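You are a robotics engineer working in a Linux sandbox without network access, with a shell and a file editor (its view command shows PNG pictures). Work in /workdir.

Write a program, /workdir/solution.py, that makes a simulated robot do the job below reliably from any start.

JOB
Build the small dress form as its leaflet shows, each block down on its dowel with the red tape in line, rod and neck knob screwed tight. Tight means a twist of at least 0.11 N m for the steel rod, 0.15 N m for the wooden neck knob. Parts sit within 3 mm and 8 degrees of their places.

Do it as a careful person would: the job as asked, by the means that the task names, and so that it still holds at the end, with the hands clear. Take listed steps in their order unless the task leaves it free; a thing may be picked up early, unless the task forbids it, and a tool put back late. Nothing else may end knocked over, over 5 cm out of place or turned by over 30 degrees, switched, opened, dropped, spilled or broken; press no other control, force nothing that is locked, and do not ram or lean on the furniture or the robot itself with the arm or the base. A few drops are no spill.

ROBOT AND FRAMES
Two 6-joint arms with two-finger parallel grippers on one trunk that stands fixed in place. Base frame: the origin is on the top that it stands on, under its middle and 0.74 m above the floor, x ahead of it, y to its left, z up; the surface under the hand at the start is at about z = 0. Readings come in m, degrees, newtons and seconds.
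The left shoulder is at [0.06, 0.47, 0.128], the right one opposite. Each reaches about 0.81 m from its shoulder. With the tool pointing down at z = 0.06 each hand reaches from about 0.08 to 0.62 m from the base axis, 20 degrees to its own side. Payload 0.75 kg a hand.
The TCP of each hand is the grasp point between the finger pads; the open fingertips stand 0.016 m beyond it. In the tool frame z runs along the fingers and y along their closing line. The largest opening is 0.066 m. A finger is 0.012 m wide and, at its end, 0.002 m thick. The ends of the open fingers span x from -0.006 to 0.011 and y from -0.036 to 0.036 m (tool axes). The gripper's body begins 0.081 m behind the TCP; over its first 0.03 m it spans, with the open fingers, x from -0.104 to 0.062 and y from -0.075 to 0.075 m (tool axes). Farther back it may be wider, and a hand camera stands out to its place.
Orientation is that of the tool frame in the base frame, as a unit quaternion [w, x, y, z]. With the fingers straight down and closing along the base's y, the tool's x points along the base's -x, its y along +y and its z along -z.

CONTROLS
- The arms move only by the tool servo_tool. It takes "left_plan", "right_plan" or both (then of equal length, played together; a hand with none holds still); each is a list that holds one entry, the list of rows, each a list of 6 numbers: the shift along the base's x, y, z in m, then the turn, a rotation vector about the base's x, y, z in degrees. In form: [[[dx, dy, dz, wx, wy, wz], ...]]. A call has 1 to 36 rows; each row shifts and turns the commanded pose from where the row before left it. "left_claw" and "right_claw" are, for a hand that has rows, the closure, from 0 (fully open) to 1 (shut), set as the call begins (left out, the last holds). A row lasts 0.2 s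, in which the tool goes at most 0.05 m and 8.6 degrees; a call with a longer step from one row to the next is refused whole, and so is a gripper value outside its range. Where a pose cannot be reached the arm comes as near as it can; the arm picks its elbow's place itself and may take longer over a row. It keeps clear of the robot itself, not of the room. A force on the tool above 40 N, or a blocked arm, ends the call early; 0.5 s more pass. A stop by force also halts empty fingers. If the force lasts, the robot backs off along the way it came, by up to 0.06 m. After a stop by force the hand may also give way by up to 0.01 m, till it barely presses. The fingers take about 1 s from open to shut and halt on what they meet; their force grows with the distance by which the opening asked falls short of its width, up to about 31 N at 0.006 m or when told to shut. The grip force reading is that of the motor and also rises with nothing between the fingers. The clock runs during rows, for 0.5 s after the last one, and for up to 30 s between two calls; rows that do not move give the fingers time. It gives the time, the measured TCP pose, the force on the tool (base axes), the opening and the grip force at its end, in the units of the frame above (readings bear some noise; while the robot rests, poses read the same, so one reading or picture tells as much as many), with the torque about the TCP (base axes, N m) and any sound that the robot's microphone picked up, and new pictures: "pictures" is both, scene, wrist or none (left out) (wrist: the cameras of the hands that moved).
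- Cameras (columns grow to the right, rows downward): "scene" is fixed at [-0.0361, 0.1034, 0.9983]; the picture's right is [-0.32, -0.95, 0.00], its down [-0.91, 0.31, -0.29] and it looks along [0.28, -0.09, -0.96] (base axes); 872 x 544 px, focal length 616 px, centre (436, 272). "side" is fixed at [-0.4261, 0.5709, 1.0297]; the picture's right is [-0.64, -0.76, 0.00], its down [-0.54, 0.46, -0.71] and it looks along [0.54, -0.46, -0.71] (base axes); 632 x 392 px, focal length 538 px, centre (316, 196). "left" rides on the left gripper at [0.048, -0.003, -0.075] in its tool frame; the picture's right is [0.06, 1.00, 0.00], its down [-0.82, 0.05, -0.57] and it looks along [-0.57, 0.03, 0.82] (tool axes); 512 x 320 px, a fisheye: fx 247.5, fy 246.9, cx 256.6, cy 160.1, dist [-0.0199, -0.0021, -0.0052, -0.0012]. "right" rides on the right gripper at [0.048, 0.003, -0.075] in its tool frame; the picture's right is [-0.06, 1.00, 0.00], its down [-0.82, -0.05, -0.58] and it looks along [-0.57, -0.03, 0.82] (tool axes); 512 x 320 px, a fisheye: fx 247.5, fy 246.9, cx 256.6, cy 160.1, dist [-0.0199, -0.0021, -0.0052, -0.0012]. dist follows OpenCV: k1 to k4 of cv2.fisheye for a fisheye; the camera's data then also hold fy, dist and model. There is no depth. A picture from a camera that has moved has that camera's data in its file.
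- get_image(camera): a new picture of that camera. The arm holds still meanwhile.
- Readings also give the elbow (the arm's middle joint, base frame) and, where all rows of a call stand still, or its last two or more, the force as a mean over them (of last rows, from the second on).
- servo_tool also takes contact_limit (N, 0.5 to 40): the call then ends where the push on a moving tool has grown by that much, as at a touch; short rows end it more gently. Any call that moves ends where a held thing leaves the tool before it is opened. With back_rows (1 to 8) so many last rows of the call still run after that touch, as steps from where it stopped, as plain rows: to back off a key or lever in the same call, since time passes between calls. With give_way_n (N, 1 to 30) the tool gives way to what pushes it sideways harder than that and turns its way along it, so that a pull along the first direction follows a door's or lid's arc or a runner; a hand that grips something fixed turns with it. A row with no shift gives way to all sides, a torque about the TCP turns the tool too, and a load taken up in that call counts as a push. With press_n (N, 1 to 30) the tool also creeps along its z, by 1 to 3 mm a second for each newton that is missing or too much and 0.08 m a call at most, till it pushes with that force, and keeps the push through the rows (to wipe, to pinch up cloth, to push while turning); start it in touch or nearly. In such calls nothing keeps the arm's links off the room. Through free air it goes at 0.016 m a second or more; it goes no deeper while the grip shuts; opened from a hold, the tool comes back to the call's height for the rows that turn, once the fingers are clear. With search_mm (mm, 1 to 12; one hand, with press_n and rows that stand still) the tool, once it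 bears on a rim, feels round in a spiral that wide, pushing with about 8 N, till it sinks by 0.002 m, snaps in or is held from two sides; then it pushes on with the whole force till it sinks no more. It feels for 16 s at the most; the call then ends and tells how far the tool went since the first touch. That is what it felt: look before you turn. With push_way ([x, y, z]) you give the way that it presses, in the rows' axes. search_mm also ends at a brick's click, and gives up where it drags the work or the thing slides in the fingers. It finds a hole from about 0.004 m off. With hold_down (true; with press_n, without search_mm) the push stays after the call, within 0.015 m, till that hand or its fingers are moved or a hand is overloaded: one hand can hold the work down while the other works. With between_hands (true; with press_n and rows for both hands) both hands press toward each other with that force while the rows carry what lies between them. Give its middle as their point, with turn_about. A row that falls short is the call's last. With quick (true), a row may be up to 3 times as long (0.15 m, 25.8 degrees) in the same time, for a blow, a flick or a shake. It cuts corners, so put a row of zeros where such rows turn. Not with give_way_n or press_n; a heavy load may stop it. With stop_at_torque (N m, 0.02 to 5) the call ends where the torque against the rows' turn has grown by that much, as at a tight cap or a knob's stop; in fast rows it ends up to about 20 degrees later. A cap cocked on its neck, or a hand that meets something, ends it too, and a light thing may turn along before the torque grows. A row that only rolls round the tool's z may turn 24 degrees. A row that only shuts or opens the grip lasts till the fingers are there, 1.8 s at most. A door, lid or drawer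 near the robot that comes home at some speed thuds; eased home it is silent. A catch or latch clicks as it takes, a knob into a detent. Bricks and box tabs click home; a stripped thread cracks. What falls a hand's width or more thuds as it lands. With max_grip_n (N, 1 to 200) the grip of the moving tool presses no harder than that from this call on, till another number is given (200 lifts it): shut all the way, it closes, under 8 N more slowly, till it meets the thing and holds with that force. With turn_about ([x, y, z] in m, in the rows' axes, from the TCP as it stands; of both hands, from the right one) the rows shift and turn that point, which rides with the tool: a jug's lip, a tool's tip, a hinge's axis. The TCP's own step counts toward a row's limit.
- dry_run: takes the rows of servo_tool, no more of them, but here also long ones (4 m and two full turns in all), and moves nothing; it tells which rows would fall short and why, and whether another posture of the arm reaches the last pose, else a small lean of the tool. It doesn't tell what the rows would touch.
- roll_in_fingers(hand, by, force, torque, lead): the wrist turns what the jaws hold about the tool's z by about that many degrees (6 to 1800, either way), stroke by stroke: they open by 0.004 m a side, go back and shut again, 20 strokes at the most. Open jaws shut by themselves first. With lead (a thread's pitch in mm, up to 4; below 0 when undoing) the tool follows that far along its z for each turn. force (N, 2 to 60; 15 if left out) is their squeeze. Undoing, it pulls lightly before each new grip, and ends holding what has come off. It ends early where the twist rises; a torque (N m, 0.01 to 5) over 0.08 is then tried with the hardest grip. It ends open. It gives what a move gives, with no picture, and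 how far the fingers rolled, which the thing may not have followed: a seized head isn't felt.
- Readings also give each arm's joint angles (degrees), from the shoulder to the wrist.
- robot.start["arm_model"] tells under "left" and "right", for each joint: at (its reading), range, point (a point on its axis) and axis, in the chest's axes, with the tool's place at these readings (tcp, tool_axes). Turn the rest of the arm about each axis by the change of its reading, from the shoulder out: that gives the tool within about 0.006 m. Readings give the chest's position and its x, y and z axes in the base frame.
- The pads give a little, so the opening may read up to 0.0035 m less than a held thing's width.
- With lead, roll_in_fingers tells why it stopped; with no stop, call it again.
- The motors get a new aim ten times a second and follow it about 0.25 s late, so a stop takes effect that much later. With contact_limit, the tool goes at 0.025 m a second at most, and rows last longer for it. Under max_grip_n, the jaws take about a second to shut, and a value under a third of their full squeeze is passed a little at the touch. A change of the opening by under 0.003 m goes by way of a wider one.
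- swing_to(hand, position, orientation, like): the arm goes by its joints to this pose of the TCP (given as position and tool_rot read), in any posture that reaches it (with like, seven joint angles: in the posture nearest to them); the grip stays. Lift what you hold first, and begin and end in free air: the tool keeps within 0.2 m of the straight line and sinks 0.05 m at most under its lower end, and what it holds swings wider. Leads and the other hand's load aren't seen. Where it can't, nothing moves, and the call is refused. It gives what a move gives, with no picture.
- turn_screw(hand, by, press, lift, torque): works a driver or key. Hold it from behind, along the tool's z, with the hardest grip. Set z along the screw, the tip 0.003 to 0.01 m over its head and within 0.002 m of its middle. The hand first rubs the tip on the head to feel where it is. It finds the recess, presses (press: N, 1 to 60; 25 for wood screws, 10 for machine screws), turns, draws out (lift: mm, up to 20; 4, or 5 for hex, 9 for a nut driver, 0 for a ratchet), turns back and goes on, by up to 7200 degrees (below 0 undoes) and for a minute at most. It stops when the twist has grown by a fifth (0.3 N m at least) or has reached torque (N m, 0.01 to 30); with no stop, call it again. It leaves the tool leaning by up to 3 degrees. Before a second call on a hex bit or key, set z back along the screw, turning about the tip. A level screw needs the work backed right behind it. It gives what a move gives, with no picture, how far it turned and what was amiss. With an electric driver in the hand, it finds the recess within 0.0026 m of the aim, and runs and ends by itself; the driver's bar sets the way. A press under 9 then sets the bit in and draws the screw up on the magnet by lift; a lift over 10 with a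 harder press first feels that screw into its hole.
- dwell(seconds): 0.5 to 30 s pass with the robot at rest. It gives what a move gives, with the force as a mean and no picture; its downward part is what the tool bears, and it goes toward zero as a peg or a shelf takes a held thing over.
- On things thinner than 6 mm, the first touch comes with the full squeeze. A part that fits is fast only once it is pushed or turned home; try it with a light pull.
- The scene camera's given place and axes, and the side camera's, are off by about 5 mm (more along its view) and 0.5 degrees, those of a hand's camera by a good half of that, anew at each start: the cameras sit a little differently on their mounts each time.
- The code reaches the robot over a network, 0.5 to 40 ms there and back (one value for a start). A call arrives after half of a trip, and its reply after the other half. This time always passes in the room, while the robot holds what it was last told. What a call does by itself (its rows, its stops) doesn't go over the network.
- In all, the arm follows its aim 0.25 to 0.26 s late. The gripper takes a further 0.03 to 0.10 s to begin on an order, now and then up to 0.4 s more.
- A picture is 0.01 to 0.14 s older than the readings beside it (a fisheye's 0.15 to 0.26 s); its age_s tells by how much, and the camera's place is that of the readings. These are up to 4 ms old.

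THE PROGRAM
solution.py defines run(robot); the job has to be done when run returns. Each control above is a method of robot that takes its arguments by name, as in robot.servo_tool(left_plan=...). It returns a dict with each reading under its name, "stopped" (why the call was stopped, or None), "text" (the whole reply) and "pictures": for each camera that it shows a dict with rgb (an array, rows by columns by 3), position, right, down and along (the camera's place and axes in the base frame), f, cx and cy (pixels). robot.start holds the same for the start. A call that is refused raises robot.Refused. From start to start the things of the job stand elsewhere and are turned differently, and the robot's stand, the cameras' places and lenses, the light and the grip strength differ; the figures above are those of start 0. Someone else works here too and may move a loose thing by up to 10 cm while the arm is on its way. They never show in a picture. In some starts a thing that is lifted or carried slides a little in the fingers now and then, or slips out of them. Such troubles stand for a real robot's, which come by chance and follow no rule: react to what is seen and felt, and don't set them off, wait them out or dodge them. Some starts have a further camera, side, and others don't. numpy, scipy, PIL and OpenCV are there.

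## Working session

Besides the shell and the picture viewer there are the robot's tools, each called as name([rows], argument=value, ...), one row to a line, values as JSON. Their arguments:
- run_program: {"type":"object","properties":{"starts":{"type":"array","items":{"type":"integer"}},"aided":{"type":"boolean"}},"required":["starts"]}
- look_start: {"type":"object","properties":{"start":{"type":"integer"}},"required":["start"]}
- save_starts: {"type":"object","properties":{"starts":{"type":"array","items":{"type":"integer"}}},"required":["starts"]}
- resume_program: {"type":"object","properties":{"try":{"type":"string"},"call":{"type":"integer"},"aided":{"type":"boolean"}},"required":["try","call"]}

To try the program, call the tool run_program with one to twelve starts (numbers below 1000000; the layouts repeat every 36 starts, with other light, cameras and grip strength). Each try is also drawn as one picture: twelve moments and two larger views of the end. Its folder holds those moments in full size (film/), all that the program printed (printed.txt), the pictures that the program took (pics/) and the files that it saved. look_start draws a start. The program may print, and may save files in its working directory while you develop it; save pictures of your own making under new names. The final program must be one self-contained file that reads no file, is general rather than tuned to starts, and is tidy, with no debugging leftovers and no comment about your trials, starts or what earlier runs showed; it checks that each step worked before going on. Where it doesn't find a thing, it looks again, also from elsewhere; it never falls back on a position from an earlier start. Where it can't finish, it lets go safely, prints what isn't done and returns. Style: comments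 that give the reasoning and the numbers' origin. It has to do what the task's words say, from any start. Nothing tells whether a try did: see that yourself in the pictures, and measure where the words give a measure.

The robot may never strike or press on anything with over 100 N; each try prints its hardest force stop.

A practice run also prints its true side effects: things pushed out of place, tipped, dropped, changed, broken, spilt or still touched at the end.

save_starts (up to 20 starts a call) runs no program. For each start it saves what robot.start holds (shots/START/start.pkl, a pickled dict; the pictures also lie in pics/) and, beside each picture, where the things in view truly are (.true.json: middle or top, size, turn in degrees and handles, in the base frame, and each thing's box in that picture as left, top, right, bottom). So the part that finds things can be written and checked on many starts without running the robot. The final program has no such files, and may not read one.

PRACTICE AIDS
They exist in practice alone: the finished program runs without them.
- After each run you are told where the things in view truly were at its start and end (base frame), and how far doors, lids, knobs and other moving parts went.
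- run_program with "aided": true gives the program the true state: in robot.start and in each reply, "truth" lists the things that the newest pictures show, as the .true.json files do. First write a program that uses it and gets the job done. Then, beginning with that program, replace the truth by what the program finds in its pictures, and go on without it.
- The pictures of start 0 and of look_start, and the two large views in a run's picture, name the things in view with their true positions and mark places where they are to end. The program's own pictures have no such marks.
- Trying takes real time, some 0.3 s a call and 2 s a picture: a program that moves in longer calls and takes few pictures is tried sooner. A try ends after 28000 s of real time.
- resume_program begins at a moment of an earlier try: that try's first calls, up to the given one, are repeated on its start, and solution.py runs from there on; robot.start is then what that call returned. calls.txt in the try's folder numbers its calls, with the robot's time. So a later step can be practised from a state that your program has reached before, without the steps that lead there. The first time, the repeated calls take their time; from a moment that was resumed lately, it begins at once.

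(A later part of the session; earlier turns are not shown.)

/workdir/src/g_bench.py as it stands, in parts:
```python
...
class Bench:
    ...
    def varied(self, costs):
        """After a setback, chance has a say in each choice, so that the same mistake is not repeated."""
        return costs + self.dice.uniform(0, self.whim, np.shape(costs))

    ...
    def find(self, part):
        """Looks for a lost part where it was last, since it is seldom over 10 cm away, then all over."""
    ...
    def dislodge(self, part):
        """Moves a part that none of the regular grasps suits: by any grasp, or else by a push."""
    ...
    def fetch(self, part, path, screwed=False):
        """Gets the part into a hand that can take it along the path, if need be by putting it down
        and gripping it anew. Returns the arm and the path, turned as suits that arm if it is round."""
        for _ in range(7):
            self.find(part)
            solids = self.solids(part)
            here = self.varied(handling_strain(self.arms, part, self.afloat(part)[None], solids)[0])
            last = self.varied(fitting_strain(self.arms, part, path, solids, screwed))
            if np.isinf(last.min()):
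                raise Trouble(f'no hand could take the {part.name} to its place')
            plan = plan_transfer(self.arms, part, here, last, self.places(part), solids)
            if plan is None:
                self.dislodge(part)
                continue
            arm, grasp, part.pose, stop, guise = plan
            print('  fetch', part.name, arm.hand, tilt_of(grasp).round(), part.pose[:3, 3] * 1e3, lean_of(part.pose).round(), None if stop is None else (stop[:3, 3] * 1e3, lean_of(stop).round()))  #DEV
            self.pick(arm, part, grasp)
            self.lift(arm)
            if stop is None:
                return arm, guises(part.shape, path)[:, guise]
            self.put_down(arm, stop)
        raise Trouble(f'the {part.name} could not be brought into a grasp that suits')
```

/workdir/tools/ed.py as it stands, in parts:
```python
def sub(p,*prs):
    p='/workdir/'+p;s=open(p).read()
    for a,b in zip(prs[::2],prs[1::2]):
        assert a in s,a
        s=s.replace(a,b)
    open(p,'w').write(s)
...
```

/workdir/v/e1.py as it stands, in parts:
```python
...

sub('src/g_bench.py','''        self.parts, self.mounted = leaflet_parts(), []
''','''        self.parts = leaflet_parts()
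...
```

```bash
cd /workdir; sed -n '1,/def empty_hands/p' src/h_build.py | grep -v '#DEV'
```

```text
# ----------------------------------------------------------------------------------- the job

STROKE = 160  # the wrist's roll to either side
# Both threads are M8 (1.25 mm a turn) and 7.5 mm long: six turns, the last 60 degrees of them snug.
PITCH, FREE_RUN, FULL_RUN = 0.00125, 2100, 2160
# The task's twists (N m), and on top of them twice the largest error of a mean of three readings.
ROD_TWIST, KNOB_TWIST, TWIST_MARGIN = 0.11, 0.15, 0.1
SEATED = 0.004  # about halfway between a block on its seat and one on top of the dowel
ATTEMPTS = 15  # for each part
SOCKET = Part('rod', 13, [(0, 12.8), (24, 12.8)], 'brass')


class Form:
    """The mounted parts as one shape in the foot's axes, as far as they are within reach of a height."""

    is_block = True

    def __init__(self, mounted, z, reach):
        self.mounted, self.height = mounted, 2 * z  # half the height is what a fit takes for the middle
        edges = np.concatenate([part.shape.edges + np.outer((1, 0, 0, 0), (0, 0, height))
                                for part, height in mounted.items()])
        drawn = np.concatenate([part.shape.drawn for part in mounted])
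        seams = [height for part, height in mounted.items() if part.shape.is_block][1:]  # they hardly show
        keep = (np.abs(edges[:, 0, Z] - z) < reach) & (np.abs(edges[:, 0, Z, None] - seams) > 1e-4).all(1)
        self.edges, self.drawn = edges[keep], drawn[keep]

    def contains(self, points):
        return np.any([part.shape.contains(points - (0, 0, height)) for part, height in self.mounted.items()], 0)


class Build(Bench):
    """The leaflet's steps. Each can be begun again from wherever a failed attempt has left things."""

    def __init__(self, robot):
        super().__init__(robot)
        self.foot, self.rod, *self.stack, self.knob = self.parts
        # The rod's socket sits on the foot's hub, 22 mm up, and is 24 mm high; the rest is stacked.
        heights = np.cumsum([0, 0.022, 0.024] + [part.shape.height for part in self.stack])
        self.seat_heights = dict(zip(self.parts, heights))
        self.rod_top = heights[1] + self.rod.shape.height
        self.yaw = 0  # the way the blocks face
        self.turned = 0  # how far the screw in work has been turned since it took the thread

    # The form

    def seat(self, part):
        return shift(*self.foot.pose[:3, 3]) @ shift(z=self.seat_heights[part]) @ turn(Z, self.yaw)

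    def stand_form(self):
        base = self.seat(self.foot)
        for part, height in self.mounted.items():
            part.pose = base @ shift(z=height)

    def mount(self, part, above=0):
        self.mounted[part] = self.seat_heights[part] + above
        self.stand_form()

    def way_down(self, part, hover):
        """From so far over the stud or the rod's tip down to the part's seat."""
        top = self.foot.shape.height if part is self.rod else self.rod_top
        return shift(z=np.linspace(top + hover - self.seat_heights[part], 0, 7)) @ self.seat(part)

    def on_axis(self, pose):
        return length(pose[:2, 3] - self.foot.pose[:2, 3]) < 0.008 and lean_of(pose) < 25

    def nearest_arm(self, part):
        return min(self.arms, key=lambda arm: length(part.middle - arm.shoulder))

    def locate(self, views, doubt, z, reach=1):
        return fit(Form(self.mounted, z, reach), self.seat(self.foot), views, doubt, self.known() + self.held())

    def track(self, views, z=0):
        """Follows the form, which shifts a little on the table as it is worked on."""
        pose, score = self.locate(views, (0.003, 0.003, 0.001, 0, 0, 5), z)
        if score < POOR_FIT:
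            self.foot.lose()
            raise Trouble('the form is not where it was')
        self.foot.pose, self.yaw = pose, yaw_of(pose)
        self.stand_form()

    def registered(self, views, z):
        """Those of the views that show the form at that height, each shifted so that it is right there.

        What error is left in the calibration then drops out of a held part's offset from the form."""
        usable = []
        for view in views:
            pose, score = self.locate([view], [0.002] * 3 + [0] * 3, z, reach=0.1)
            if score > FAIR_FIT:
                view.jitter[:3] -= pose[:3, 3] - self.foot.pose[:3, 3]
                view.place()
                usable.append(view)
        return usable

    def sight(self, arm):
        """Measures the held part against the form, with the other hand looking on from two sides or more.

        Returns the views, and those of them that are registered."""
        part, spot = arm.held, (arm.tool @ arm.hold)[:3, 3]
        views = self.look(arm.camera, self.scene)
        self.measure_hold(arm, views[:1])
        exact = self.registered(views, spot[Z])
        for count in range(5):
            if count < 2 or len(exact) < 3:
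                with contextlib.suppress(Trouble):
                    views += self.watch(arm.other, spot, views[2:])
                    exact += self.registered(views[-1:], spot[Z])
        self.check_grip(arm)
        if len(exact) < 2:
            raise Trouble('the form is not where it was')
        pose, count = agreed_pose(part.shape, arm.tool @ arm.hold, views, exact, self.known(part))
        if count < 2:
            raise Trouble(f'the {part.name} does not sit in the fingers as it should')
        arm.hold = inverse(arm.tool) @ pose
        return views, exact

    def check_way_round(self, arm, views):
        """Close views from the side tell a block's front from its back and its top from its underside
        more surely than those from above did."""
        part = arm.held
        middle = shift(z=part.shape.height / 2)
        twins = middle @ np.array([np.eye(4), turn(Z, 180), turn(X, 180), turn(Y, 180)]) @ inverse(middle)
        which = likeliest(part.shape, arm.tool @ arm.hold @ twins, [[view] for view in views], self.known(), 0.02)[0]
        if which:
            arm.hold = arm.hold @ twins[which]
            raise Trouble(f'the {part.name} is the wrong way round in the fingers')

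    def align(self, arm, hover):
        """Brings the held part so near to the pose that the rest of the way needs no new look."""
        for _ in range(4):
            arm.settle(hover @ inverse(arm.hold), within=0.0015)
            views, _ = self.sight(arm)
            if arm.held.shape.is_block:
                self.check_way_round(arm, views)
            miss = between(arm.tool @ arm.hold, hover)
            if length(miss[:3]) < 0.005 and length(miss[3:5]) < 5:
                return
            self.park(arm.other)
        raise Trouble(f'the {arm.held.name} does not come into line with the form')

    def easiest(self, part, path, screwed, solids=None, besides=0):
        """The arm and grasp for a part that is at the start of its path, and the path as suits them."""
        strains = self.varied(besides + fitting_strain(self.arms, part, path, solids or self.solids(part), screwed))
        if np.isinf(strains.min()):
            raise Trouble(f'no hand can get at the {part.name}')
        arm, grasp, guise = np.unravel_index(strains.argmin(), strains.shape)
        return self.arms[arm], grasps(part)[grasp], guises(part.shape, path)[:, guise]

    def reach_round(self, arm, handle, tools):
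        """Sets the open fingers round a part of the form, in the first of the tool's poses.

        Returns these poses, shifted to where the form is seen to be from just before it."""
        around = shift(*-self.foot.middle) @ tools
        arm.grip(opening_for(handle))
        self.move(arm, self.backed_off(arm, handle, tools[0]))
        self.track(self.look(arm.camera, self.scene), tools[0, Z, 3])
        tools = shift(*self.foot.middle) @ around
        arm.settle(tools[0])
        return tools

    @contextlib.contextmanager
    def gripping(self, arm, handle):
        """Holds a part of the form for one move of the hand."""
        try:
            arm.width = handle.width
            arm.grip(0)
            self.check_grip(arm)
            yield
            self.check_grip(arm)
        finally:
            arm.relax()
            arm.grip(opening_for(handle))

    def leave(self, arm, handle):
        """Draws the open fingers back and looks where that has left the form."""
        spot = arm.tool[:3, 3]
        arm.line(self.backed_off(arm, handle, arm.tool))
        self.track(self.inspect(arm, spot), spot[Z])

    def take(self, part, path, screwed=False):
        """Fetches the part, or grips it where it is if a failed attempt has left it on the form."""
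        if not self.on_axis(part.pose):
            return self.fetch(part, path, screwed)
        here = level(part.pose) if part.shape.is_block else shift(*part.pose[:3, 3]) @ turn(Z, self.yaw)
        askew = abs(wrapped(yaw_of(here) - self.yaw)) > 40
        onward = [here] if askew else path if screwed else path[-1:]
        arm, grasp, path = self.easiest(part, np.concatenate([[here], onward]), screwed)
        part.pose = path[0]
        self.pick(arm, part, grasp)
        if askew:
            raise Trouble(f'the {part.name} faces the wrong way and has to come off again')
        return arm, path[1:]

    # The foot

    def way_into_reach(self):
        """The free straight way to the best site for the form, or None if its own is nearly as good."""
        here = self.foot.pose[:3, 3]
        sites = here + np.array([(0, 0, 0)] + list(itertools.product(*[np.arange(-0.2, 0.201, 0.008)] * 2, [0])))
        ways = np.linspace(here, sites, 12, axis=1)
        spare = beside(ways + (0, 0, 0.004), self.boards + self.obstacles(*self.mounted)) - self.foot.shape.radius
        free = (spare.min(1) > min(spare[0, 0] - 0.002, 0.005)) & (length(sites) > min(length(here) - 1e-4, 0.16))
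        reach = {arm: length((sites - arm.shoulder)[:, :2]) for arm in self.arms}
        least = np.minimum(*reach.values())
        # The wrist gets 0.45 m out over the knob and 0.49 m over the rod; the trunk wants 0.19 m.
        cost = (length(sites - here) + 6 * (least - 0.42).clip(0) + 20 * (least - 0.44).clip(0)
                + 2 * (reach[self.nearest_arm(self.rod)] - 0.465).clip(0, 0.04)
                + 2 * (0.015 - spare[:, -1]).clip(0) + 2 * (0.19 - length(sites)).clip(0))
        best = np.where(free, cost, np.inf).argmin()
        return ways[best] - here if cost[best] < cost[0] - 0.06 else None

    def slide(self, way):
        """Drags the form, which is too heavy to lift: the bare foot by its stud, later by the rod's socket."""
        bare = self.rod not in self.mounted
        part, handle = (self.foot, self.foot) if bare else (self.rod, SOCKET)
        path = shift(*way.T) @ self.seat(part)
        under_the_blocks = fitting_strain(self.arms, handle, path[:1], self.solids(part), bare)
        arm, grasp, path = self.easiest(handle, path, bare, self.solids(*self.mounted), under_the_blocks)
        start, *_, goal = self.reach_round(arm, handle, path @ grasp)
        with self.gripping(arm, handle):
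            # The soft arm trails by up to 4 cm, so it then aims as far beyond.
            arm.line(goal, pace=0.006, learn=False)
            arm.line(shift(*(goal - arm.tool)[:2, 3]) @ goal, pace=0.004, learn=False)
            self.foot.pose = shift(*(arm.tool - start)[:2, 3]) @ self.foot.pose
            self.stand_form()
        self.leave(arm, handle)

    def place_form(self):
        """Rod and knob have to be turned from straight above, which the arms can only do near their
        own side. Where the form stands too far out, it is slid nearer."""
        self.track(self.inspect(self.nearest_arm(self.foot), self.foot.middle))
        for _ in range(3):
            way = self.way_into_reach()
            if way is None:
                return
            self.slide(way)

    # The rod and the knob

    def start_screw(self, part):
        """Sets the part on its thread and gives it the first turn.

        It drops 4 mm into the thread's lead-in only if it is within a millimetre, which is about as
        well as it can be aimed; else it stays on the rim and is lifted and aimed again."""
        if not self.on_axis(part.pose):
            self.place_form()
        arm, path = self.take(part, self.way_down(part, 0.008), screwed=True)
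        hover = path[0]
        if not self.on_axis(arm.tool @ arm.hold):
            self.move(arm, hover @ inverse(arm.hold))
        for attempt in range(9):
            self.align(arm, hover)
            rim = shift(*self.dice.normal(0, 0.0006 * (attempt > 1), 2), -0.008) @ hover
            arm.settle(shift(z=0.0025) @ rim @ inverse(arm.hold), within=0.0005)
            sunk = 0.0055 - self.steer(arm, shift(z=-0.0055) @ rim, pace=0.003, start=shift(z=0.0025) @ rim)
            if (sunk > 0.0018 or attempt % 3 == 2) and self.takes_thread(arm, rim):
                arm.relax()
                arm.held = None
                arm.grip(opening_for(part))
                return
        raise Trouble(f'the {part.name} does not take the thread')

    def takes_thread(self, arm, rim):
        """Turns the held part under a light push, then tries it with a light pull."""
        part, start = arm.held, arm.angles[5]
        self.park(arm.other)
        self.steer(arm, shift(z=-0.008) @ rim, pace=0.003)
        self.turned = STROKE - start
        self.mount(part, (FULL_RUN - self.turned) / 360 * PITCH)  # from now on it must not be carried off
        arm.roll(STROKE, pace=12)
        low = arm.tool @ arm.hold
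        if self.steer(arm, shift(z=0.008) @ low, pace=0.004) < -0.0045:
            self.steer(arm, low, pace=0.004)
            return True
        del self.mounted[part]
        part.pose = None
        arm.roll(start)
        return False

    def stroke(self, part, by, **options):
        """Turns a screw from above by that many degrees; returns whether its twist stopped the hand."""
        arm, grasp, (pose,) = self.easiest(part, self.seat(part)[None], screwed=True)
        if length(between(arm.tool, pose @ grasp)[:3]) > 0.02:
            arm.grip(FULL_OPENING)
            self.move(arm, pose @ grasp)
        # A grip off the axis would rock the form. Two looks half a turn apart find the axis best.
        views = []
        for angle in (180 - STROKE, -STROKE):
            arm.roll(angle)
            views += self.look(arm.camera)
        self.track(views, arm.tool[Z, 3])
        arm.settle(self.seat(part) @ turn(Z, yaw_of(arm.tool) + 180 - self.yaw) @ grasp, within=0.0008)
        with self.gripping(arm, part):
            start = arm.angles[5]
            self.turned += by
            stopped = arm.roll(start + by, **options)
            self.turned -= start + by - arm.angles[5]
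        self.mount(part, max(FULL_RUN - self.turned, 0) / 360 * PITCH)
        return stopped

    def screw_on(self, part):
        """Runs the part down till it is nearly snug. The turns are counted, because fingers that turn
        on against the stop roll off the part and drag the form with them."""
        if part not in self.mounted:
            self.start_screw(part)
        for _ in range(12):
            if self.turned < FREE_RUN - 10:
                self.stroke(part, min(FREE_RUN - self.turned, 2 * STROKE), stop_at_torque=0.06)

    def swing(self, arm, tools, enough=np.inf):
        """Swings the hand round the form, till the mean of three readings of the twist is enough.

        Returns that mean for each step from the third on."""
        twists = []
        for start, tool in zip(tools, tools[1:]):
            if len(twists) < 3 or np.mean(twists[-3:]) < enough:
                arm.line(tool, learn=False, start=start)
                twists.append(arm.twist(self.foot.middle))
        return np.convolve(twists, np.ones(3) / 3, 'valid')

    def tighten(self, part, handle, asked):
        """From above the pads slip at about the twists asked for, so a screw is tightened from the side,
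        by its widest place. A swing with open fingers tells how much of the reading is friction."""
        arm, grasp, way_back = self.easiest(handle, self.seat(part) @ turn(Z, np.linspace(0, 40, 9)), False,
                                            self.solids(part) + part.solids()[1:])
        tools = self.reach_round(arm, handle, way_back[::-1] @ grasp)
        friction, margin = self.swing(arm, tools).mean(), TWIST_MARGIN
        arm.travel(arm.angles_for(tools[::-1]))
        for _ in range(20):
            arm.settle(tools[0])
            with self.gripping(arm, handle):
                twists = self.swing(arm, tools, friction + asked + margin) - friction
            arm.travel(arm.angles_for(tools[len(twists) + 2::-1]))
            if twists[-1] >= asked + margin:
                print(f'The {part.name} is tightened with {twists[-1]:.2f} N m.')
                return self.leave(arm, handle)
            if twists.max() > asked:  # weak fingers slip short of the margin; repeated readings make up for it
                margin *= 0.7
        raise Trouble(f'the {part.name} does not come tight')

    def fit_rod(self, rod):
        self.screw_on(rod)
        self.tighten(rod, SOCKET, ROD_TWIST)

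    def fit_knob(self, knob):
        self.screw_on(knob)
        self.tighten(knob, knob, KNOB_TWIST)

    # The riser, the blocks and the neck piece

    def facing(self):
        """The first block may face any way; takes the way that saves the most changes of grasp."""
        turns, total = np.arange(0, 360, 10), 0
        blocks = [part for part in self.known() if part.shape.is_block]
        for k, block in enumerate(blocks):
            solids = self.solids(*blocks[:k + 1])
            here = handling_strain(self.arms, block, block.pose[None], solids)[0]
            last = np.array([fitting_strain(self.arms, block, path, solids, False)
                             for path in self.way_down(block, 0.012) @ turn(Z, turns)[:, None]])
            total += np.minimum((here + 2 * last).min((1, 2, 3)), 1 + 2 * last.min((1, 2, 3)))
        return self.yaw + turns[total.argmin()]

    def lower(self, arm, pose, by):
        """Whether the held part goes down that far from the pose; the soft arm gives way where it does not."""
        arm.settle(pose @ inverse(arm.hold))
        return self.steer(arm, shift(z=-by) @ pose, pace=0.004, start=pose) < 0.006

    def enter(self, arm, path):
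        """Gets the held part over the rod's thin tip and past its shoulder, 20 mm lower. The bore has
        2.3 mm of play on the tip, so a part that stays on the shoulder is tried a little to each side."""
        hover, over_shoulder = path[0], shift(z=-0.022) @ path[0]
        tries = [over_shoulder, *shift(*0.0015 * turn(Z, [0, 180, 60, 240, 120, 300])[:, :3, X].T) @ over_shoulder]
        self.move(arm, hover @ inverse(arm.hold))
        for _ in range(4):
            self.align(arm, hover)
            if not self.fits_through(arm, shift(z=np.linspace(0, hover[Z, 3] - path[-1, Z, 3], 25)) @ path[-1]):
                raise Trouble(f'the {arm.held.name} has slid too far in the fingers')
            self.park(arm.other)
            if self.lower(arm, hover, 0.022) and any(self.lower(arm, pose, 0.02) for pose in tries):
                return
        raise Trouble(f'the {arm.held.name} does not go onto the rod')

    def note_yaw(self, views, z):
        """The blocks turn freely on the riser, so the next one may take them along."""
        pose, score = self.locate(views, (0.001, 0.001, 0.001, 0, 0, 4), z)
        if score > POOR_FIT and any(part.shape.is_block for part in self.mounted):
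            self.yaw = yaw_of(pose)
            self.stand_form()

    def press_home(self, arm, seat, twists):
        """A block that misses the dowel stays 7 mm high on it. It is then lifted and tried with a
        twist, as turning it there would drag the blocks below along."""
        is_block = arm.held.shape.is_block
        for twist in twists if is_block else [0]:
            self.steer(arm, shift(z=0.016 if is_block else 0.006) @ seat @ turn(Z, twist))
            if self.steer(arm, shift(z=-0.004) @ seat @ turn(Z, twist), pace=0.004) < 0.004 + SEATED:
                return

    def thread(self, part):
        """Slides the part down the rod, and lets go once it is seen on its seat."""
        if part is self.stack[1]:
            self.yaw = yaw_of(part.pose) if self.on_axis(part.pose) else self.facing()
        arm, path = self.take(part, self.way_down(part, 0.012))
        if not self.on_axis(arm.tool @ arm.hold):
            self.enter(arm, path)
        for twists in ([0], [0, 3, -3], [0, -4, 4, -8, 8], [2, -2, 6, -6, 11, -11]):
            seat = self.seat(part) if part.shape.is_block else path[-1]
            self.press_home(arm, seat, twists)
            _, exact = self.sight(arm)
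            above = (arm.tool @ arm.hold)[Z, 3] - seat[Z, 3]
            if above < SEATED:
                self.park(arm.other)
                self.let_go(arm)
                self.mount(part)
            self.note_yaw(exact, seat[Z, 3])
            if part in self.mounted:
                return
        raise Trouble(f'the {part.name} stays {above * 1000:.0f} mm above its seat')

    # Setbacks

    def empty_hands(self):
```

```bash
cd /workdir; python3 - <<'EOF'
import sys; sys.path.insert(0,'tools')
from ed import *
sub('src/g_bench.py','''        for _ in range(7):
            self.find(part)
''','''        if self.varied(0) > 1:  # trouble that has come up three times or more may be due to where the part is
            self.dislodge(part)
        for _ in range(8):
            self.find(part)
''')
EOF
python3 tools/build.py; python3 tools/names.py solution.py; awk 'length>120' solution.py; ls -d runs/032_* | tr '\n' ' '; cd tools; (timeout 200 python3 t_det.py 032_start165 032_start173 1 5 12 > /tmp/1.txt 2>&1 &) ; ls -d ../runs/015_* | tr '\n' ' '; timeout 200 python3 t_det.py $(ls ../runs | grep ^032_ | head -5); sleep 5; cat /tmp/1.txt
```

```text
2244 lines; longest 120
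undefined set()
unused {'run', '_'}
self attrs set()
runs/032_start147 runs/032_start149 runs/032_start150 runs/032_start156 runs/032_start161 runs/032_start164 runs/032_start165 runs/032_start172 runs/032_start173 runs/032_start174 runs/032_start175 runs/032_start179 ../runs/015_start26 ../runs/015_start28 ../runs/015_start29 ../runs/015_start35 ../runs/015_start4 ../runs/015_start5 ../runs/015_start6 ../runs/015_start8 == 032_start147 12 s [-4.5 -1.7  0.3] 
== 032_start149 21 s [-0.5  0.7 -0.6] 
== 032_start150 13 s [ 0.5 -1.9 -0. ] 
== 032_start156 11 s [7.  3.3 3.6] 
== 032_start161 18 s [ 2.7 -0.6 -3.6] neck k 0.58 [2,-1,0] y0 t13/0
== 032_start165 20 s [-3.9  2.3 -0.5] 
== 032_start173 23 s [ 7.6  1.9 -0.4] 
Traceback (most recent call last):
  File "/workdir/tools/t_det.py", line 6, in <module>
    B,V=replay(n if '_' in n else f'015_start{n}',90);V=V[:25];T=V[-1].truth;t0=time.time()
        ~~~~~~^^^^^^^^^^^^^^^^^^^^^^^^^^^^^^^^^^^^^^^
  File "/workdir/tools/ph.py", line 46, in replay
    run=glob.glob('/workdir/runs/'+run)[0];C=load(run)
        ~~~~~~~~~~~~~~~~~~~~~~~~~~~~~~~^^^
IndexError: list index out of range
```

```bash
cd /workdir; cp solution.py v/solution_036.py; rm -rf v/src_036; cp -r src v/src_036; head -c 600 solution.py; df -h . | tail -1
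```

```text
"""Builds the small dress form: rod into the foot, riser, five blocks, neck piece, neck knob.

The motors' readings are some degrees off, while a bore has to meet the rod within 2 mm. So the
robot first calibrates its arms and cameras from its own pictures. It then finds each part by
fitting the part's outline to several pictures at once, and plans each grasp and path against a
model of what it has found. Each step is looked at afterwards and done again if it did not work.

Lengths are in m, angles in degrees. A pose is a 4 x 4 matrix; most functions take stacks of them.
"""
import contextlib
/dev/vda        252G   11G   71G  14% /
```

run_program(starts=[2037,2031,2032,2034,2035,2038,2039,2040,2041,2042,2043,2048])

```text
start 2037: the program ran to its end; ended at 1695 s after 996 calls; force stops 0; side effects: none; picture: runs/036_start2037/film.png
truly, at the start (base frame, m): dress form foot middle [0.168, 0.032, 0.017], turned 7.0 degrees; turned wooden riser middle [0.177, -0.266, 0.016], turned 121.0 degrees; hip block middle [0.315, 0.205, 0.035], turned -91.0 degrees; high hip block middle [0.231, 0.466, 0.02], turned 2.0 degrees; waist block middle [0.259, 0.342, 0.034], turned -104.0 degrees; bust block middle [0.125, 0.347, 0.039], turned 38.0 degrees; shoulder block middle [0.204, 0.188, 0.031], turned -69.0 degrees; neck piece middle [0.314, -0.01, 0.009], turned -2.0 degrees; steel rod middle [0.307, -0.19, 0.149], turned 99.0 degrees; wooden neck knob middle [0.293, -0.296, 0.015], turned 128.0 degrees; green t-shirt middle [0.483, 0.404, 0.029], its own corners (two of the hem, then the upper outer ends) [[0.503, 0.452, 0.002], [0.497, 0.386, 0.001], [0.503, 0.318, 0.001], [0.445, 0.469, 0.001]], the middle of its top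 edge [0.468, 0.349, 0.022], 20% lying open; orange t-shirt middle [0.493, -0.294, 0.029], its own corners (two of the hem, then the upper outer ends) [[0.473, -0.342, 0.002], [0.479, -0.276, 0.001], [0.473, -0.208, 0.001], [0.531, -0.359, 0.001]], the middle of its top edge [0.508, -0.239, 0.022], 20% lying open; block board middle [0.24, 0.305, 0.006], turned -90.0 degrees; folded blue t-shirt middle [0.455, -0.266, 0.63], turned -91.0 degrees; purple shorts middle [0.315, 0.684, 0.022], its own corners (two of the hem, then the upper outer ends) [[0.292, 0.628, 0.002], [0.297, 0.737, 0.001], [0.32, 0.731, 0.015], [0.342, 0.723, 0.001]], the middle of its top edge [0.299, 0.77, 0.024], 29% lying open; dress form leaflet middle [0.475, 0.055, 0.133], turned -90.0 degrees
truly, at the end (base frame, m): dress form foot middle [0.179, 0.065, 0.017], turned 6.0 degrees; turned wooden riser middle [0.179, 0.065, 0.063], turned -52.0 degrees; hip block middle [0.18, 0.065, 0.102], turned -120.0 degrees; high hip block middle [0.181, 0.064, 0.137], turned -120.0 degrees; waist block middle [0.179, 0.065, 0.17], turned -121.0 degrees; bust block middle [0.176, 0.067, 0.21], turned -120.0 degrees; shoulder block middle [0.178, 0.066, 0.248], turned -122.0 degrees; neck piece middle [0.18, 0.065, 0.276], turned 40.0 degrees; steel rod middle [0.179, 0.065, 0.159], turned 136.0 degrees; wooden neck knob middle [0.179, 0.065, 0.299], turned 29.0 degrees; folded blue t-shirt middle [0.455, -0.266, 0.63], turned -91.0 degrees; green t-shirt middle [0.483, 0.404, 0.029], its own corners (two of the hem, then the upper outer ends) [[0.503, 0.452, 0.002], [0.497, 0.386, 0.001], [0.503, 0.318, 0.001], [0.445, 0.469, 0.001]], the middle of its top edge [0.468, 0.349, 0.022], 20% lying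 open; folded yellow t-shirt middle [0.445, -0.27, 0.651], turned -89.0 degrees; orange t-shirt middle [0.493, -0.294, 0.029], its own corners (two of the hem, then the upper outer ends) [[0.473, -0.342, 0.002], [0.479, -0.276, 0.001], [0.473, -0.208, 0.001], [0.531, -0.359, 0.001]], the middle of its top edge [0.508, -0.239, 0.022], 20% lying open; purple shorts middle [0.315, 0.684, 0.022], its own corners (two of the hem, then the upper outer ends) [[0.292, 0.628, 0.002], [0.297, 0.737, 0.001], [0.32, 0.731, 0.015], [0.342, 0.723, 0.001]], the middle of its top edge [0.299, 0.77, 0.024], 29% lying open; block board middle [0.24, 0.305, 0.006], turned -90.0 degrees
The rod is tightened with 0.19 N m.
neck knob, attempt 1: the neck knob is not where it was expected
The neck knob is tightened with 0.30 N m.
The dress form is built.

start 2031: the program ran to its end; ended at 1484 s after 892 calls; force stops 0; side effects: none; picture: runs/036_start2031/film.png
truly, at the start (base frame, m): dress form foot middle [0.21, -0.077, 0.017], turned -77.0 degrees; turned wooden riser middle [0.16, -0.291, 0.016], turned 86.0 degrees; hip block middle [0.376, 0.095, 0.035], turned -84.0 degrees; high hip block middle [0.296, 0.308, 0.02], turned -176.0 degrees; waist block middle [0.355, -0.114, 0.022], turned 84.0 degrees; bust block middle [0.373, 0.217, 0.039], turned -94.0 degrees; shoulder block middle [0.294, 0.113, 0.031], turned 94.0 degrees; neck piece middle [0.145, -0.345, 0.009], turned 52.0 degrees; steel rod middle [0.36, -0.365, 0.149], turned 90.0 degrees; wooden neck knob middle [0.38, -0.008, 0.015], turned 163.0 degrees; block board middle [0.29, 0.155, 0.006], turned -90.0 degrees; stem board middle [0.29, -0.315, 0.012], turned -90.0 degrees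; dress form leaflet middle [0.527, -0.121, 0.133], turned -91.0 degrees; thread stand base middle [0.425, -0.095, 0.638], turned -90.0 degrees; green t-shirt middle [0.533, 0.254, 0.029], its own corners (two of the hem, then the upper outer ends) [[0.552, 0.302, 0.002], [0.547, 0.236, 0.001], [0.553, 0.168, 0.001], [0.495, 0.319, 0.001]], the middle of its top edge [0.518, 0.199, 0.022], 20% lying open; folded blue t-shirt middle [0.505, -0.415, 0.63], turned -91.0 degrees
truly, at the end (base frame, m): dress form foot middle [0.21, -0.078, 0.017], turned -81.0 degrees; turned wooden riser middle [0.21, -0.078, 0.063], turned -119.0 degrees; hip block middle [0.209, -0.078, 0.102], turned 110.0 degrees; high hip block middle [0.209, -0.078, 0.137], turned 109.0 degrees; waist block middle [0.21, -0.078, 0.17], turned 110.0 degrees; bust block middle [0.213, -0.077, 0.21], turned 110.0 degrees; shoulder block middle [0.211, -0.078, 0.248], turned 108.0 degrees; neck piece middle [0.21, -0.078, 0.276], turned -151.0 degrees; steel rod middle [0.21, -0.078, 0.159], turned -54.0 degrees; wooden neck knob middle [0.21, -0.078, 0.299], turned -49.0 degrees; folded blue t-shirt middle [0.505, -0.415, 0.63], turned -91.0 degrees; folded yellow t-shirt middle [0.495, -0.419, 0.651], turned -89.0 degrees; purple shorts middle [0.364, 0.534, 0.022], its own corners (two of the hem, then the upper outer ends) [[0.341, 0.478, 0.002], [0.347, 0.587, 0.001], [0.37, 0.581, 0.015], [0.392, 0.574, 0.001]], the middle of its top edge [0.349, 0.62, 0.024], 29% lying open; orange t-shirt middle [0.544, -0.443, 0.029], its own corners (two of the hem, then the upper outer ends) [[0.524, -0.491, 0.002], [0.529, -0.426, 0.001], [0.523, -0.358, 0.001], [0.581, -0.509, 0.001]], the middle of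 its top edge [0.558, -0.389, 0.022], 20% lying open; stem board middle [0.29, -0.315, 0.012], turned -90.0 degrees; green t-shirt middle [0.533, 0.254, 0.029], its own corners (two of the hem, then the upper outer ends) [[0.552, 0.302, 0.002], [0.547, 0.236, 0.001], [0.553, 0.168, 0.001], [0.495, 0.319, 0.001]], the middle of its top edge [0.518, 0.199, 0.022], 20% lying open
The rod is tightened with 0.26 N m.
The neck knob is tightened with 0.23 N m.
The dress form is built.

start 2032: the program ran to its end; ended at 1502 s after 953 calls; force stops 0; side effects: none; picture: runs/036_start2032/film.png
truly, at the start (base frame, m): dress form foot middle [0.279, 0.037, 0.017], turned -98.0 degrees; turned wooden riser middle [0.247, -0.101, 0.016], turned -163.0 degrees; hip block middle [0.406, 0.21, 0.035], turned -84.0 degrees; high hip block middle [0.269, 0.375, 0.032], turned 22.0 degrees; waist block middle [0.417, 0.069, 0.022], turned -26.0 degrees; bust block middle [0.403, 0.332, 0.039], turned -94.0 degrees; shoulder block middle [0.318, 0.208, 0.031], turned -87.0 degrees; neck piece middle [0.432, -0.147, 0.021], turned -9.0 degrees; steel rod middle [0.418, -0.241, 0.149], turned 95.0 degrees; wooden neck knob middle [0.164, -0.098, 0.015], turned -109.0 degrees; block board middle [0.32, 0.27, 0.006], turned -90.0 degrees; stem board middle [0.344, -0.197, 0.012], turned -85.0 degrees; dress form leaflet middle [0.571, 0.028, 0.133], turned -90.0 degrees; green t-shirt middle [0.582, 0.354, 0.029], its own corners (two of the hem, then the upper outer ends) [[0.602, 0.402, 0.002], [0.597, 0.336, 0.001], [0.603, 0.268, 0.001], [0.545, 0.419, 0.001]], the middle of its top edge [0.568, 0.299, 0.022], 20% lying open; orange t-shirt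 middle [0.593, -0.343, 0.029], its own corners (two of the hem, then the upper outer ends) [[0.574, -0.391, 0.002], [0.579, -0.326, 0.001], [0.573, -0.258, 0.001], [0.631, -0.409, 0.001]], the middle of its top edge [0.608, -0.289, 0.022], 20% lying open; thread stand base middle [0.475, 0.005, 0.638], turned -90.0 degrees
truly, at the end (base frame, m): dress form foot middle [0.207, 0.078, 0.017], turned -117.0 degrees; turned wooden riser middle [0.206, 0.078, 0.063], turned -151.0 degrees; hip block middle [0.208, 0.077, 0.102], turned -114.0 degrees; high hip block middle [0.208, 0.078, 0.137], turned -114.0 degrees; waist block middle [0.207, 0.078, 0.17], turned -115.0 degrees; bust block middle [0.204, 0.079, 0.21], turned -117.0 degrees; shoulder block middle [0.206, 0.078, 0.248], turned -116.0 degrees; neck piece middle [0.207, 0.078, 0.276], turned 40.0 degrees; steel rod middle [0.207, 0.078, 0.159], turned 75.0 degrees; wooden neck knob middle [0.207, 0.078, 0.299], turned -13.0 degrees; purple shorts middle [0.414, 0.634, 0.022], its own corners (two of the hem, then the upper outer ends) [[0.391, 0.578, 0.002], [0.397, 0.687, 0.001], [0.42, 0.681, 0.015], [0.442, 0.674, 0.001]], the middle of its top edge [0.399, 0.72, 0.024], 29% lying open; green t-shirt middle [0.582, 0.354, 0.029], its own corners (two of the hem, then the upper outer ends) [[0.602, 0.402, 0.002], [0.597, 0.336, 0.001], [0.603, 0.268, 0.001], [0.545, 0.419, 0.001]], the middle of its top edge [0.568, 0.299, 0.022], 20% lying open; orange t-shirt middle [0.593, -0.343, 0.029], its own corners (two of the hem, then the upper outer ends) [[0.574, -0.391, 0.002], [0.579, -0.326, 0.001], [0.573, -0.258, 0.001], [0.631, -0.409, 0.001]], the middle of its top edge [0.608, -0.289, 0.022],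 20% lying open; block board middle [0.32, 0.27, 0.006], turned -90.0 degrees
The rod is tightened with 0.25 N m.
The neck knob is tightened with 0.27 N m.
The dress form is built.

start 2034: the program ran to its end; ended at 1449 s after 892 calls; force stops 0; side effects: none; picture: runs/036_start2034/film.png
truly, at the start (base frame, m): dress form foot middle [0.199, -0.054, 0.017], turned -105.0 degrees; turned wooden riser middle [0.17, -0.341, 0.016], turned -126.0 degrees; hip block middle [0.376, 0.145, 0.035], turned -84.0 degrees; high hip block middle [0.232, 0.109, 0.032], turned -138.0 degrees; waist block middle [0.375, -0.013, 0.022], turned -73.0 degrees; bust block middle [0.377, 0.352, 0.033], turned -57.0 degrees; shoulder block middle [0.192, 0.254, 0.031], turned 169.0 degrees; neck piece middle [0.161, -0.224, 0.009], turned 59.0 degrees; steel rod middle [0.36, -0.315, 0.149], turned 90.0 degrees; wooden neck knob middle [0.23, -0.262, 0.027], turned -98.0 degrees; block board middle [0.29, 0.205, 0.006], turned -90.0 degrees; dress form leaflet middle [0.532, -0.025, 0.133], turned -91.0 degrees; stem board middle [0.29, -0.265, 0.012], turned -90.0 degrees; green t-shirt middle [0.533, 0.304, 0.029], its own corners (two of the hem, then the upper outer ends) [[0.553, 0.352, 0.002], [0.547, 0.286, 0.001], [0.553, 0.218, 0.001], [0.495, 0.369, 0.001]], the middle of its top edge [0.518, 0.249, 0.022], 20% lying open; orange t-shirt middle [0.543, -0.394, 0.029], its own corners (two of the hem, then the upper outer ends) [[0.523, -0.442, 0.002], [0.529, -0.376, 0.001], [0.523, -0.308, 0.001], [0.581, -0.459, 0.001]], the middle of its top edge [0.558, -0.339, 0.022], 20% lying open
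truly, at the end (base frame, m): dress form foot middle [0.203, -0.077, 0.017], turned -111.0 degrees; turned wooden riser middle [0.204, -0.077, 0.063], turned 142.0 degrees; hip block middle [0.205, -0.078, 0.102], turned -125.0 degrees; high hip block middle [0.205, -0.077, 0.137], turned -124.0 degrees; waist block middle [0.203, -0.077, 0.17], turned -125.0 degrees; bust block middle [0.201, -0.075, 0.21], turned -125.0 degrees; shoulder block middle [0.202, -0.076, 0.248], turned -126.0 degrees; neck piece middle [0.203, -0.076, 0.276], turned 172.0 degrees; steel rod middle [0.203, -0.077, 0.159], turned 31.0 degrees; wooden neck knob middle [0.203, -0.077, 0.299], turned -180.0 degrees; folded brown shorts middle [0.482, 0.281, 0.627], turned -91.0 degrees; folded teal shorts middle [0.485, 0.278, 0.643], turned -89.0 degrees; orange t-shirt middle [0.543, -0.394, 0.029], its own corners (two of the hem, then the upper outer ends) [[0.523, -0.442, 0.002], [0.529, -0.376, 0.001], [0.523, -0.308, 0.001], [0.581, -0.459, 0.001]], the middle of its top edge [0.558, -0.339, 0.022], 20% lying open; purple shorts middle [0.365, 0.584, 0.022], its own corners (two of the hem, then the upper outer ends) [[0.342, 0.528, 0.002], [0.347, 0.637, 0.001], [0.37, 0.631, 0.015], [0.392, 0.623, 0.001]], the middle of its top edge [0.349, 0.67, 0.024], 29% lying open; green t-shirt middle [0.533, 0.304, 0.029], its own corners (two of the hem, then the upper outer ends) [[0.553, 0.352, 0.002], [0.547, 0.286, 0.001], [0.553, 0.218, 0.001], [0.495, 0.369, 0.001]], the middle of its top edge [0.518, 0.249, 0.022], 20% lying open; stem board middle [0.29, -0.265, 0.012], turned -90.0 degrees
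The rod is tightened with 0.26 N m.
The neck knob is tightened with 0.24 N m.
The dress form is built.

start 2035: the program ran to its end; ended at 1599 s after 938 calls; force stops 0; side effects: none; picture: runs/036_start2035/film.png
truly, at the start (base frame, m): dress form foot middle [0.165, -0.11, 0.017], turned -76.0 degrees; turned wooden riser middle [0.3, -0.057, 0.016], turned 166.0 degrees; hip block middle [0.326, 0.095, 0.035], turned -84.0 degrees; high hip block middle [0.183, 0.242, 0.032], turned 79.0 degrees; waist block middle [0.1, 0.112, 0.029], turned 132.0 degrees; bust block middle [0.318, 0.212, 0.039], turned 81.0 degrees; shoulder block middle [0.232, 0.058, 0.031], turned 53.0 degrees; neck piece middle [0.149, -0.205, 0.013], turned 180.0 degrees; steel rod middle [0.315, -0.36, 0.149], turned 89.0 degrees; wooden neck knob middle [0.339, -0.158, 0.015], turned -59.0 degrees; block board middle [0.24, 0.155, 0.006], turned -90.0 degrees; dress form leaflet middle [0.481, -0.097, 0.133], turned -90.0 degrees; green t-shirt middle [0.483, 0.254, 0.029], its own corners (two of the hem, then the upper outer ends) [[0.502, 0.302, 0.002], [0.497, 0.236, 0.001], [0.503, 0.168, 0.001], [0.445, 0.319, 0.001]], the middle of its top edge [0.468, 0.199, 0.022], 20% lying open; stem board middle [0.246, -0.31, 0.012], turned -91.0 degrees; orange t-shirt middle [0.494, -0.443, 0.029], its own corners (two of the hem, then the upper outer ends) [[0.474, -0.491, 0.002], [0.479, -0.426, 0.001], [0.473, -0.358, 0.001], [0.531, -0.509, 0.001]], the middle of its top edge [0.508, -0.389, 0.022], 20% lying open; folded brown shorts middle [0.432, 0.231, 0.627], turned -91.0 degrees
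truly, at the end (base frame, m): dress form foot middle [0.167, -0.111, 0.017], turned -79.0 degrees; turned wooden riser middle [0.167, -0.111, 0.063], turned -165.0 degrees; hip block middle [0.166, -0.11, 0.102], turned 58.0 degrees; high hip block middle [0.166, -0.111, 0.137], turned 58.0 degrees; waist block middle [0.167, -0.111, 0.17], turned 58.0 degrees; bust block middle [0.17, -0.112, 0.21], turned 57.0 degrees; shoulder block middle [0.168, -0.111, 0.248], turned 57.0 degrees; neck piece middle [0.167, -0.111, 0.276], turned -63.0 degrees; steel rod middle [0.167, -0.111, 0.159], turned 52.0 degrees; wooden neck knob middle [0.167, -0.111, 0.299], turned 65.0 degrees; orange t-shirt middle [0.494, -0.443, 0.029], its own corners (two of the hem, then the upper outer ends) [[0.474, -0.491, 0.002], [0.479, -0.426, 0.001], [0.473, -0.358, 0.001], [0.531, -0.509, 0.001]], the middle of its top edge [0.508, -0.389, 0.022], 20% lying open; folded brown shorts middle [0.432, 0.231, 0.627], turned -91.0 degrees; purple shorts middle [0.314, 0.534, 0.022], its own corners (two of the hem, then the upper outer ends) [[0.291, 0.478, 0.002], [0.297, 0.587, 0.001], [0.32, 0.581, 0.015], [0.342, 0.574, 0.001]], the middle of its top edge [0.299, 0.62, 0.024], 29% lying open; green t-shirt middle [0.483, 0.254, 0.029], its own corners (two of the hem, then the upper outer ends) [[0.502, 0.302, 0.002], [0.497, 0.236, 0.001], [0.503, 0.168, 0.001], [0.445, 0.319, 0.001]], the middle of its top edge [0.468, 0.199, 0.022], 20% lying open; stem board middle [0.246, -0.31, 0.012], turned -91.0 degrees
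The rod is tightened with 0.27 N m.
hip block, attempt 1: the right arm stopped: stopped in row 3 (right hand): the held thing left the tool; the commanded pose is now the measured one
neck piece, attempt 1: the right arm stopped: stopped in row 17 (right hand): the held thing left the tool; the commanded pose is now the measured one
The neck knob is tightened with 0.25 N m.
The dress form is built.

start 2038: the program ran to its end; ended at 1146 s after 618 calls; force stops 0; side effects: none; picture: runs/036_start2038/film.png
truly, at the start (base frame, m): dress form foot middle [0.316, -0.045, 0.017], turned 138.0 degrees; turned wooden riser middle [0.467, -0.232, 0.028], turned -7.0 degrees; hip block middle [0.479, 0.153, 0.035], turned -84.0 degrees; high hip block middle [0.391, 0.275, 0.032], turned -98.0 degrees; waist block middle [0.349, 0.125, 0.034], turned -70.0 degrees; bust block middle [0.483, 0.323, 0.039], turned -77.0 degrees; shoulder block middle [0.295, 0.256, 0.031], turned -117.0 degrees; neck piece middle [0.356, -0.412, 0.009], turned -121.0 degrees; steel rod middle [0.46, -0.315, 0.149], turned 90.0 degrees; wooden neck knob middle [0.411, -0.392, 0.015], turned -152.0 degrees; block board middle [0.392, 0.213, 0.006], turned -90.0 degrees; stem board middle [0.39, -0.265, 0.012], turned -90.0 degrees; dress form leaflet middle [0.63, -0.041, 0.133], turned -90.0 degrees; green t-shirt middle [0.633, 0.304, 0.029], its own corners (two of the hem, then the upper outer ends) [[0.652, 0.352, 0.002], [0.647, 0.286, 0.001], [0.653, 0.218, 0.001], [0.595, 0.369, 0.001]], the middle of its top edge [0.618, 0.249, 0.022], 20% lying open
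truly, at the end (base frame, m): dress form foot middle [0.267, -0.118, 0.017], turned 136.0 degrees; turned wooden riser middle [0.267, -0.117, 0.063], turned 93.0 degrees; hip block middle [0.269, -0.116, 0.102], turned -66.0 degrees; high hip block middle [0.269, -0.116, 0.137], turned -65.0 degrees; waist block middle [0.267, -0.117, 0.171], turned -65.0 degrees; bust block middle [0.502, 0.301, 0.039], turned -46.0 degrees; shoulder block middle [0.295, 0.256, 0.031], turned -117.0 degrees; neck piece middle [0.356, -0.412, 0.009], turned -121.0 degrees; steel rod middle [0.267, -0.118, 0.159], turned 1.0 degrees; wooden neck knob middle [0.411, -0.392, 0.015], turned -152.0 degrees; folded blue t-shirt middle [0.605, -0.365, 0.63], turned -91.0 degrees; folded yellow t-shirt middle [0.595, -0.369, 0.651], turned -89.0 degrees; purple shorts middle [0.464, 0.584, 0.022], its own corners (two of the hem, then the upper outer ends) [[0.441, 0.529, 0.002], [0.447, 0.637, 0.001], [0.47, 0.631, 0.015], [0.492, 0.624, 0.001]], the middle of its top edge [0.449, 0.67, 0.024], 29% lying open; folded brown shorts middle [0.582, 0.281, 0.627], turned -91.0 degrees; orange t-shirt middle [0.644, -0.393, 0.029], its own corners (two of the hem, then the upper outer ends) [[0.624, -0.441, 0.002], [0.629, -0.376, 0.001], [0.623, -0.308, 0.001], [0.681, -0.459, 0.001]], the middle of its top edge [0.658, -0.339, 0.022], 20% lying open; stem board middle [0.39, -0.265, 0.012], turned -90.0 degrees
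The rod is tightened with 0.22 N m.
bust block, attempt 1: the fingers are 0 mm apart instead of 50 mm
bust block, attempt 2: no hand can get at the bust block where it is
bust block, attempt 3: no hand can get at the bust block where it is
bust block, attempt 4: no hand can get at the bust block where it is
bust block, attempt 5: no hand can get at the bust block where it is
bust block, attempt 6: no hand can get at the bust block where it is
bust block, attempt 7: no hand can get at the bust block where it is
bust block, attempt 8: no hand can get at the bust block where it is
bust block, attempt 9: no hand can get at the bust block where it is
bust block, attempt 10: no hand can get at the bust block where it is
bust block, attempt 11: no hand can get at the bust block where it is
bust block, attempt 12: no hand can get at the bust block where it is
bust block, attempt 13: no hand can get at the bust block where it is
bust block, attempt 14: no hand can get at the bust block where it is
bust block, attempt 15: no hand can get at the bust block where it is
Not done: bust block, shoulder block, neck piece, neck knob (15 attempts at the bust block failed).

start 2039: the program ran to its end; ended at 1489 s after 899 calls; force stops 0; side effects: none; picture: runs/036_start2039/film.png
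truly, at the start (base frame, m): dress form foot middle [0.215, 0.0, 0.017], turned 37.0 degrees; turned wooden riser middle [0.234, -0.22, 0.028], turned -175.0 degrees; hip block middle [0.328, 0.207, 0.035], turned -83.0 degrees; high hip block middle [0.193, 0.318, 0.032], turned -71.0 degrees; waist block middle [0.097, 0.256, 0.028], turned -39.0 degrees; bust block middle [0.322, 0.328, 0.039], turned -93.0 degrees; shoulder block middle [0.24, 0.202, 0.031], turned -86.0 degrees; neck piece middle [0.072, -0.153, 0.009], turned -76.0 degrees; steel rod middle [0.306, -0.27, 0.149], turned 85.0 degrees; wooden neck knob middle [0.126, -0.209, 0.015], turned -108.0 degrees; dress form leaflet middle [0.475, 0.005, 0.133], turned -90.0 degrees; stem board middle [0.24, -0.214, 0.012], turned -95.0 degrees; block board middle [0.24, 0.264, 0.006], turned -89.0 degrees; green t-shirt middle [0.483, 0.354, 0.029], its own corners (two of the hem, then the upper outer ends) [[0.503, 0.402, 0.002], [0.497, 0.336, 0.001], [0.503, 0.268, 0.001], [0.445, 0.419, 0.001]], the middle of its top edge [0.468, 0.299, 0.022], 20% lying open; folded brown shorts middle [0.432, 0.331, 0.627], turned -91.0 degrees; folded teal shorts middle [0.435, 0.328, 0.643], turned -89.0 degrees
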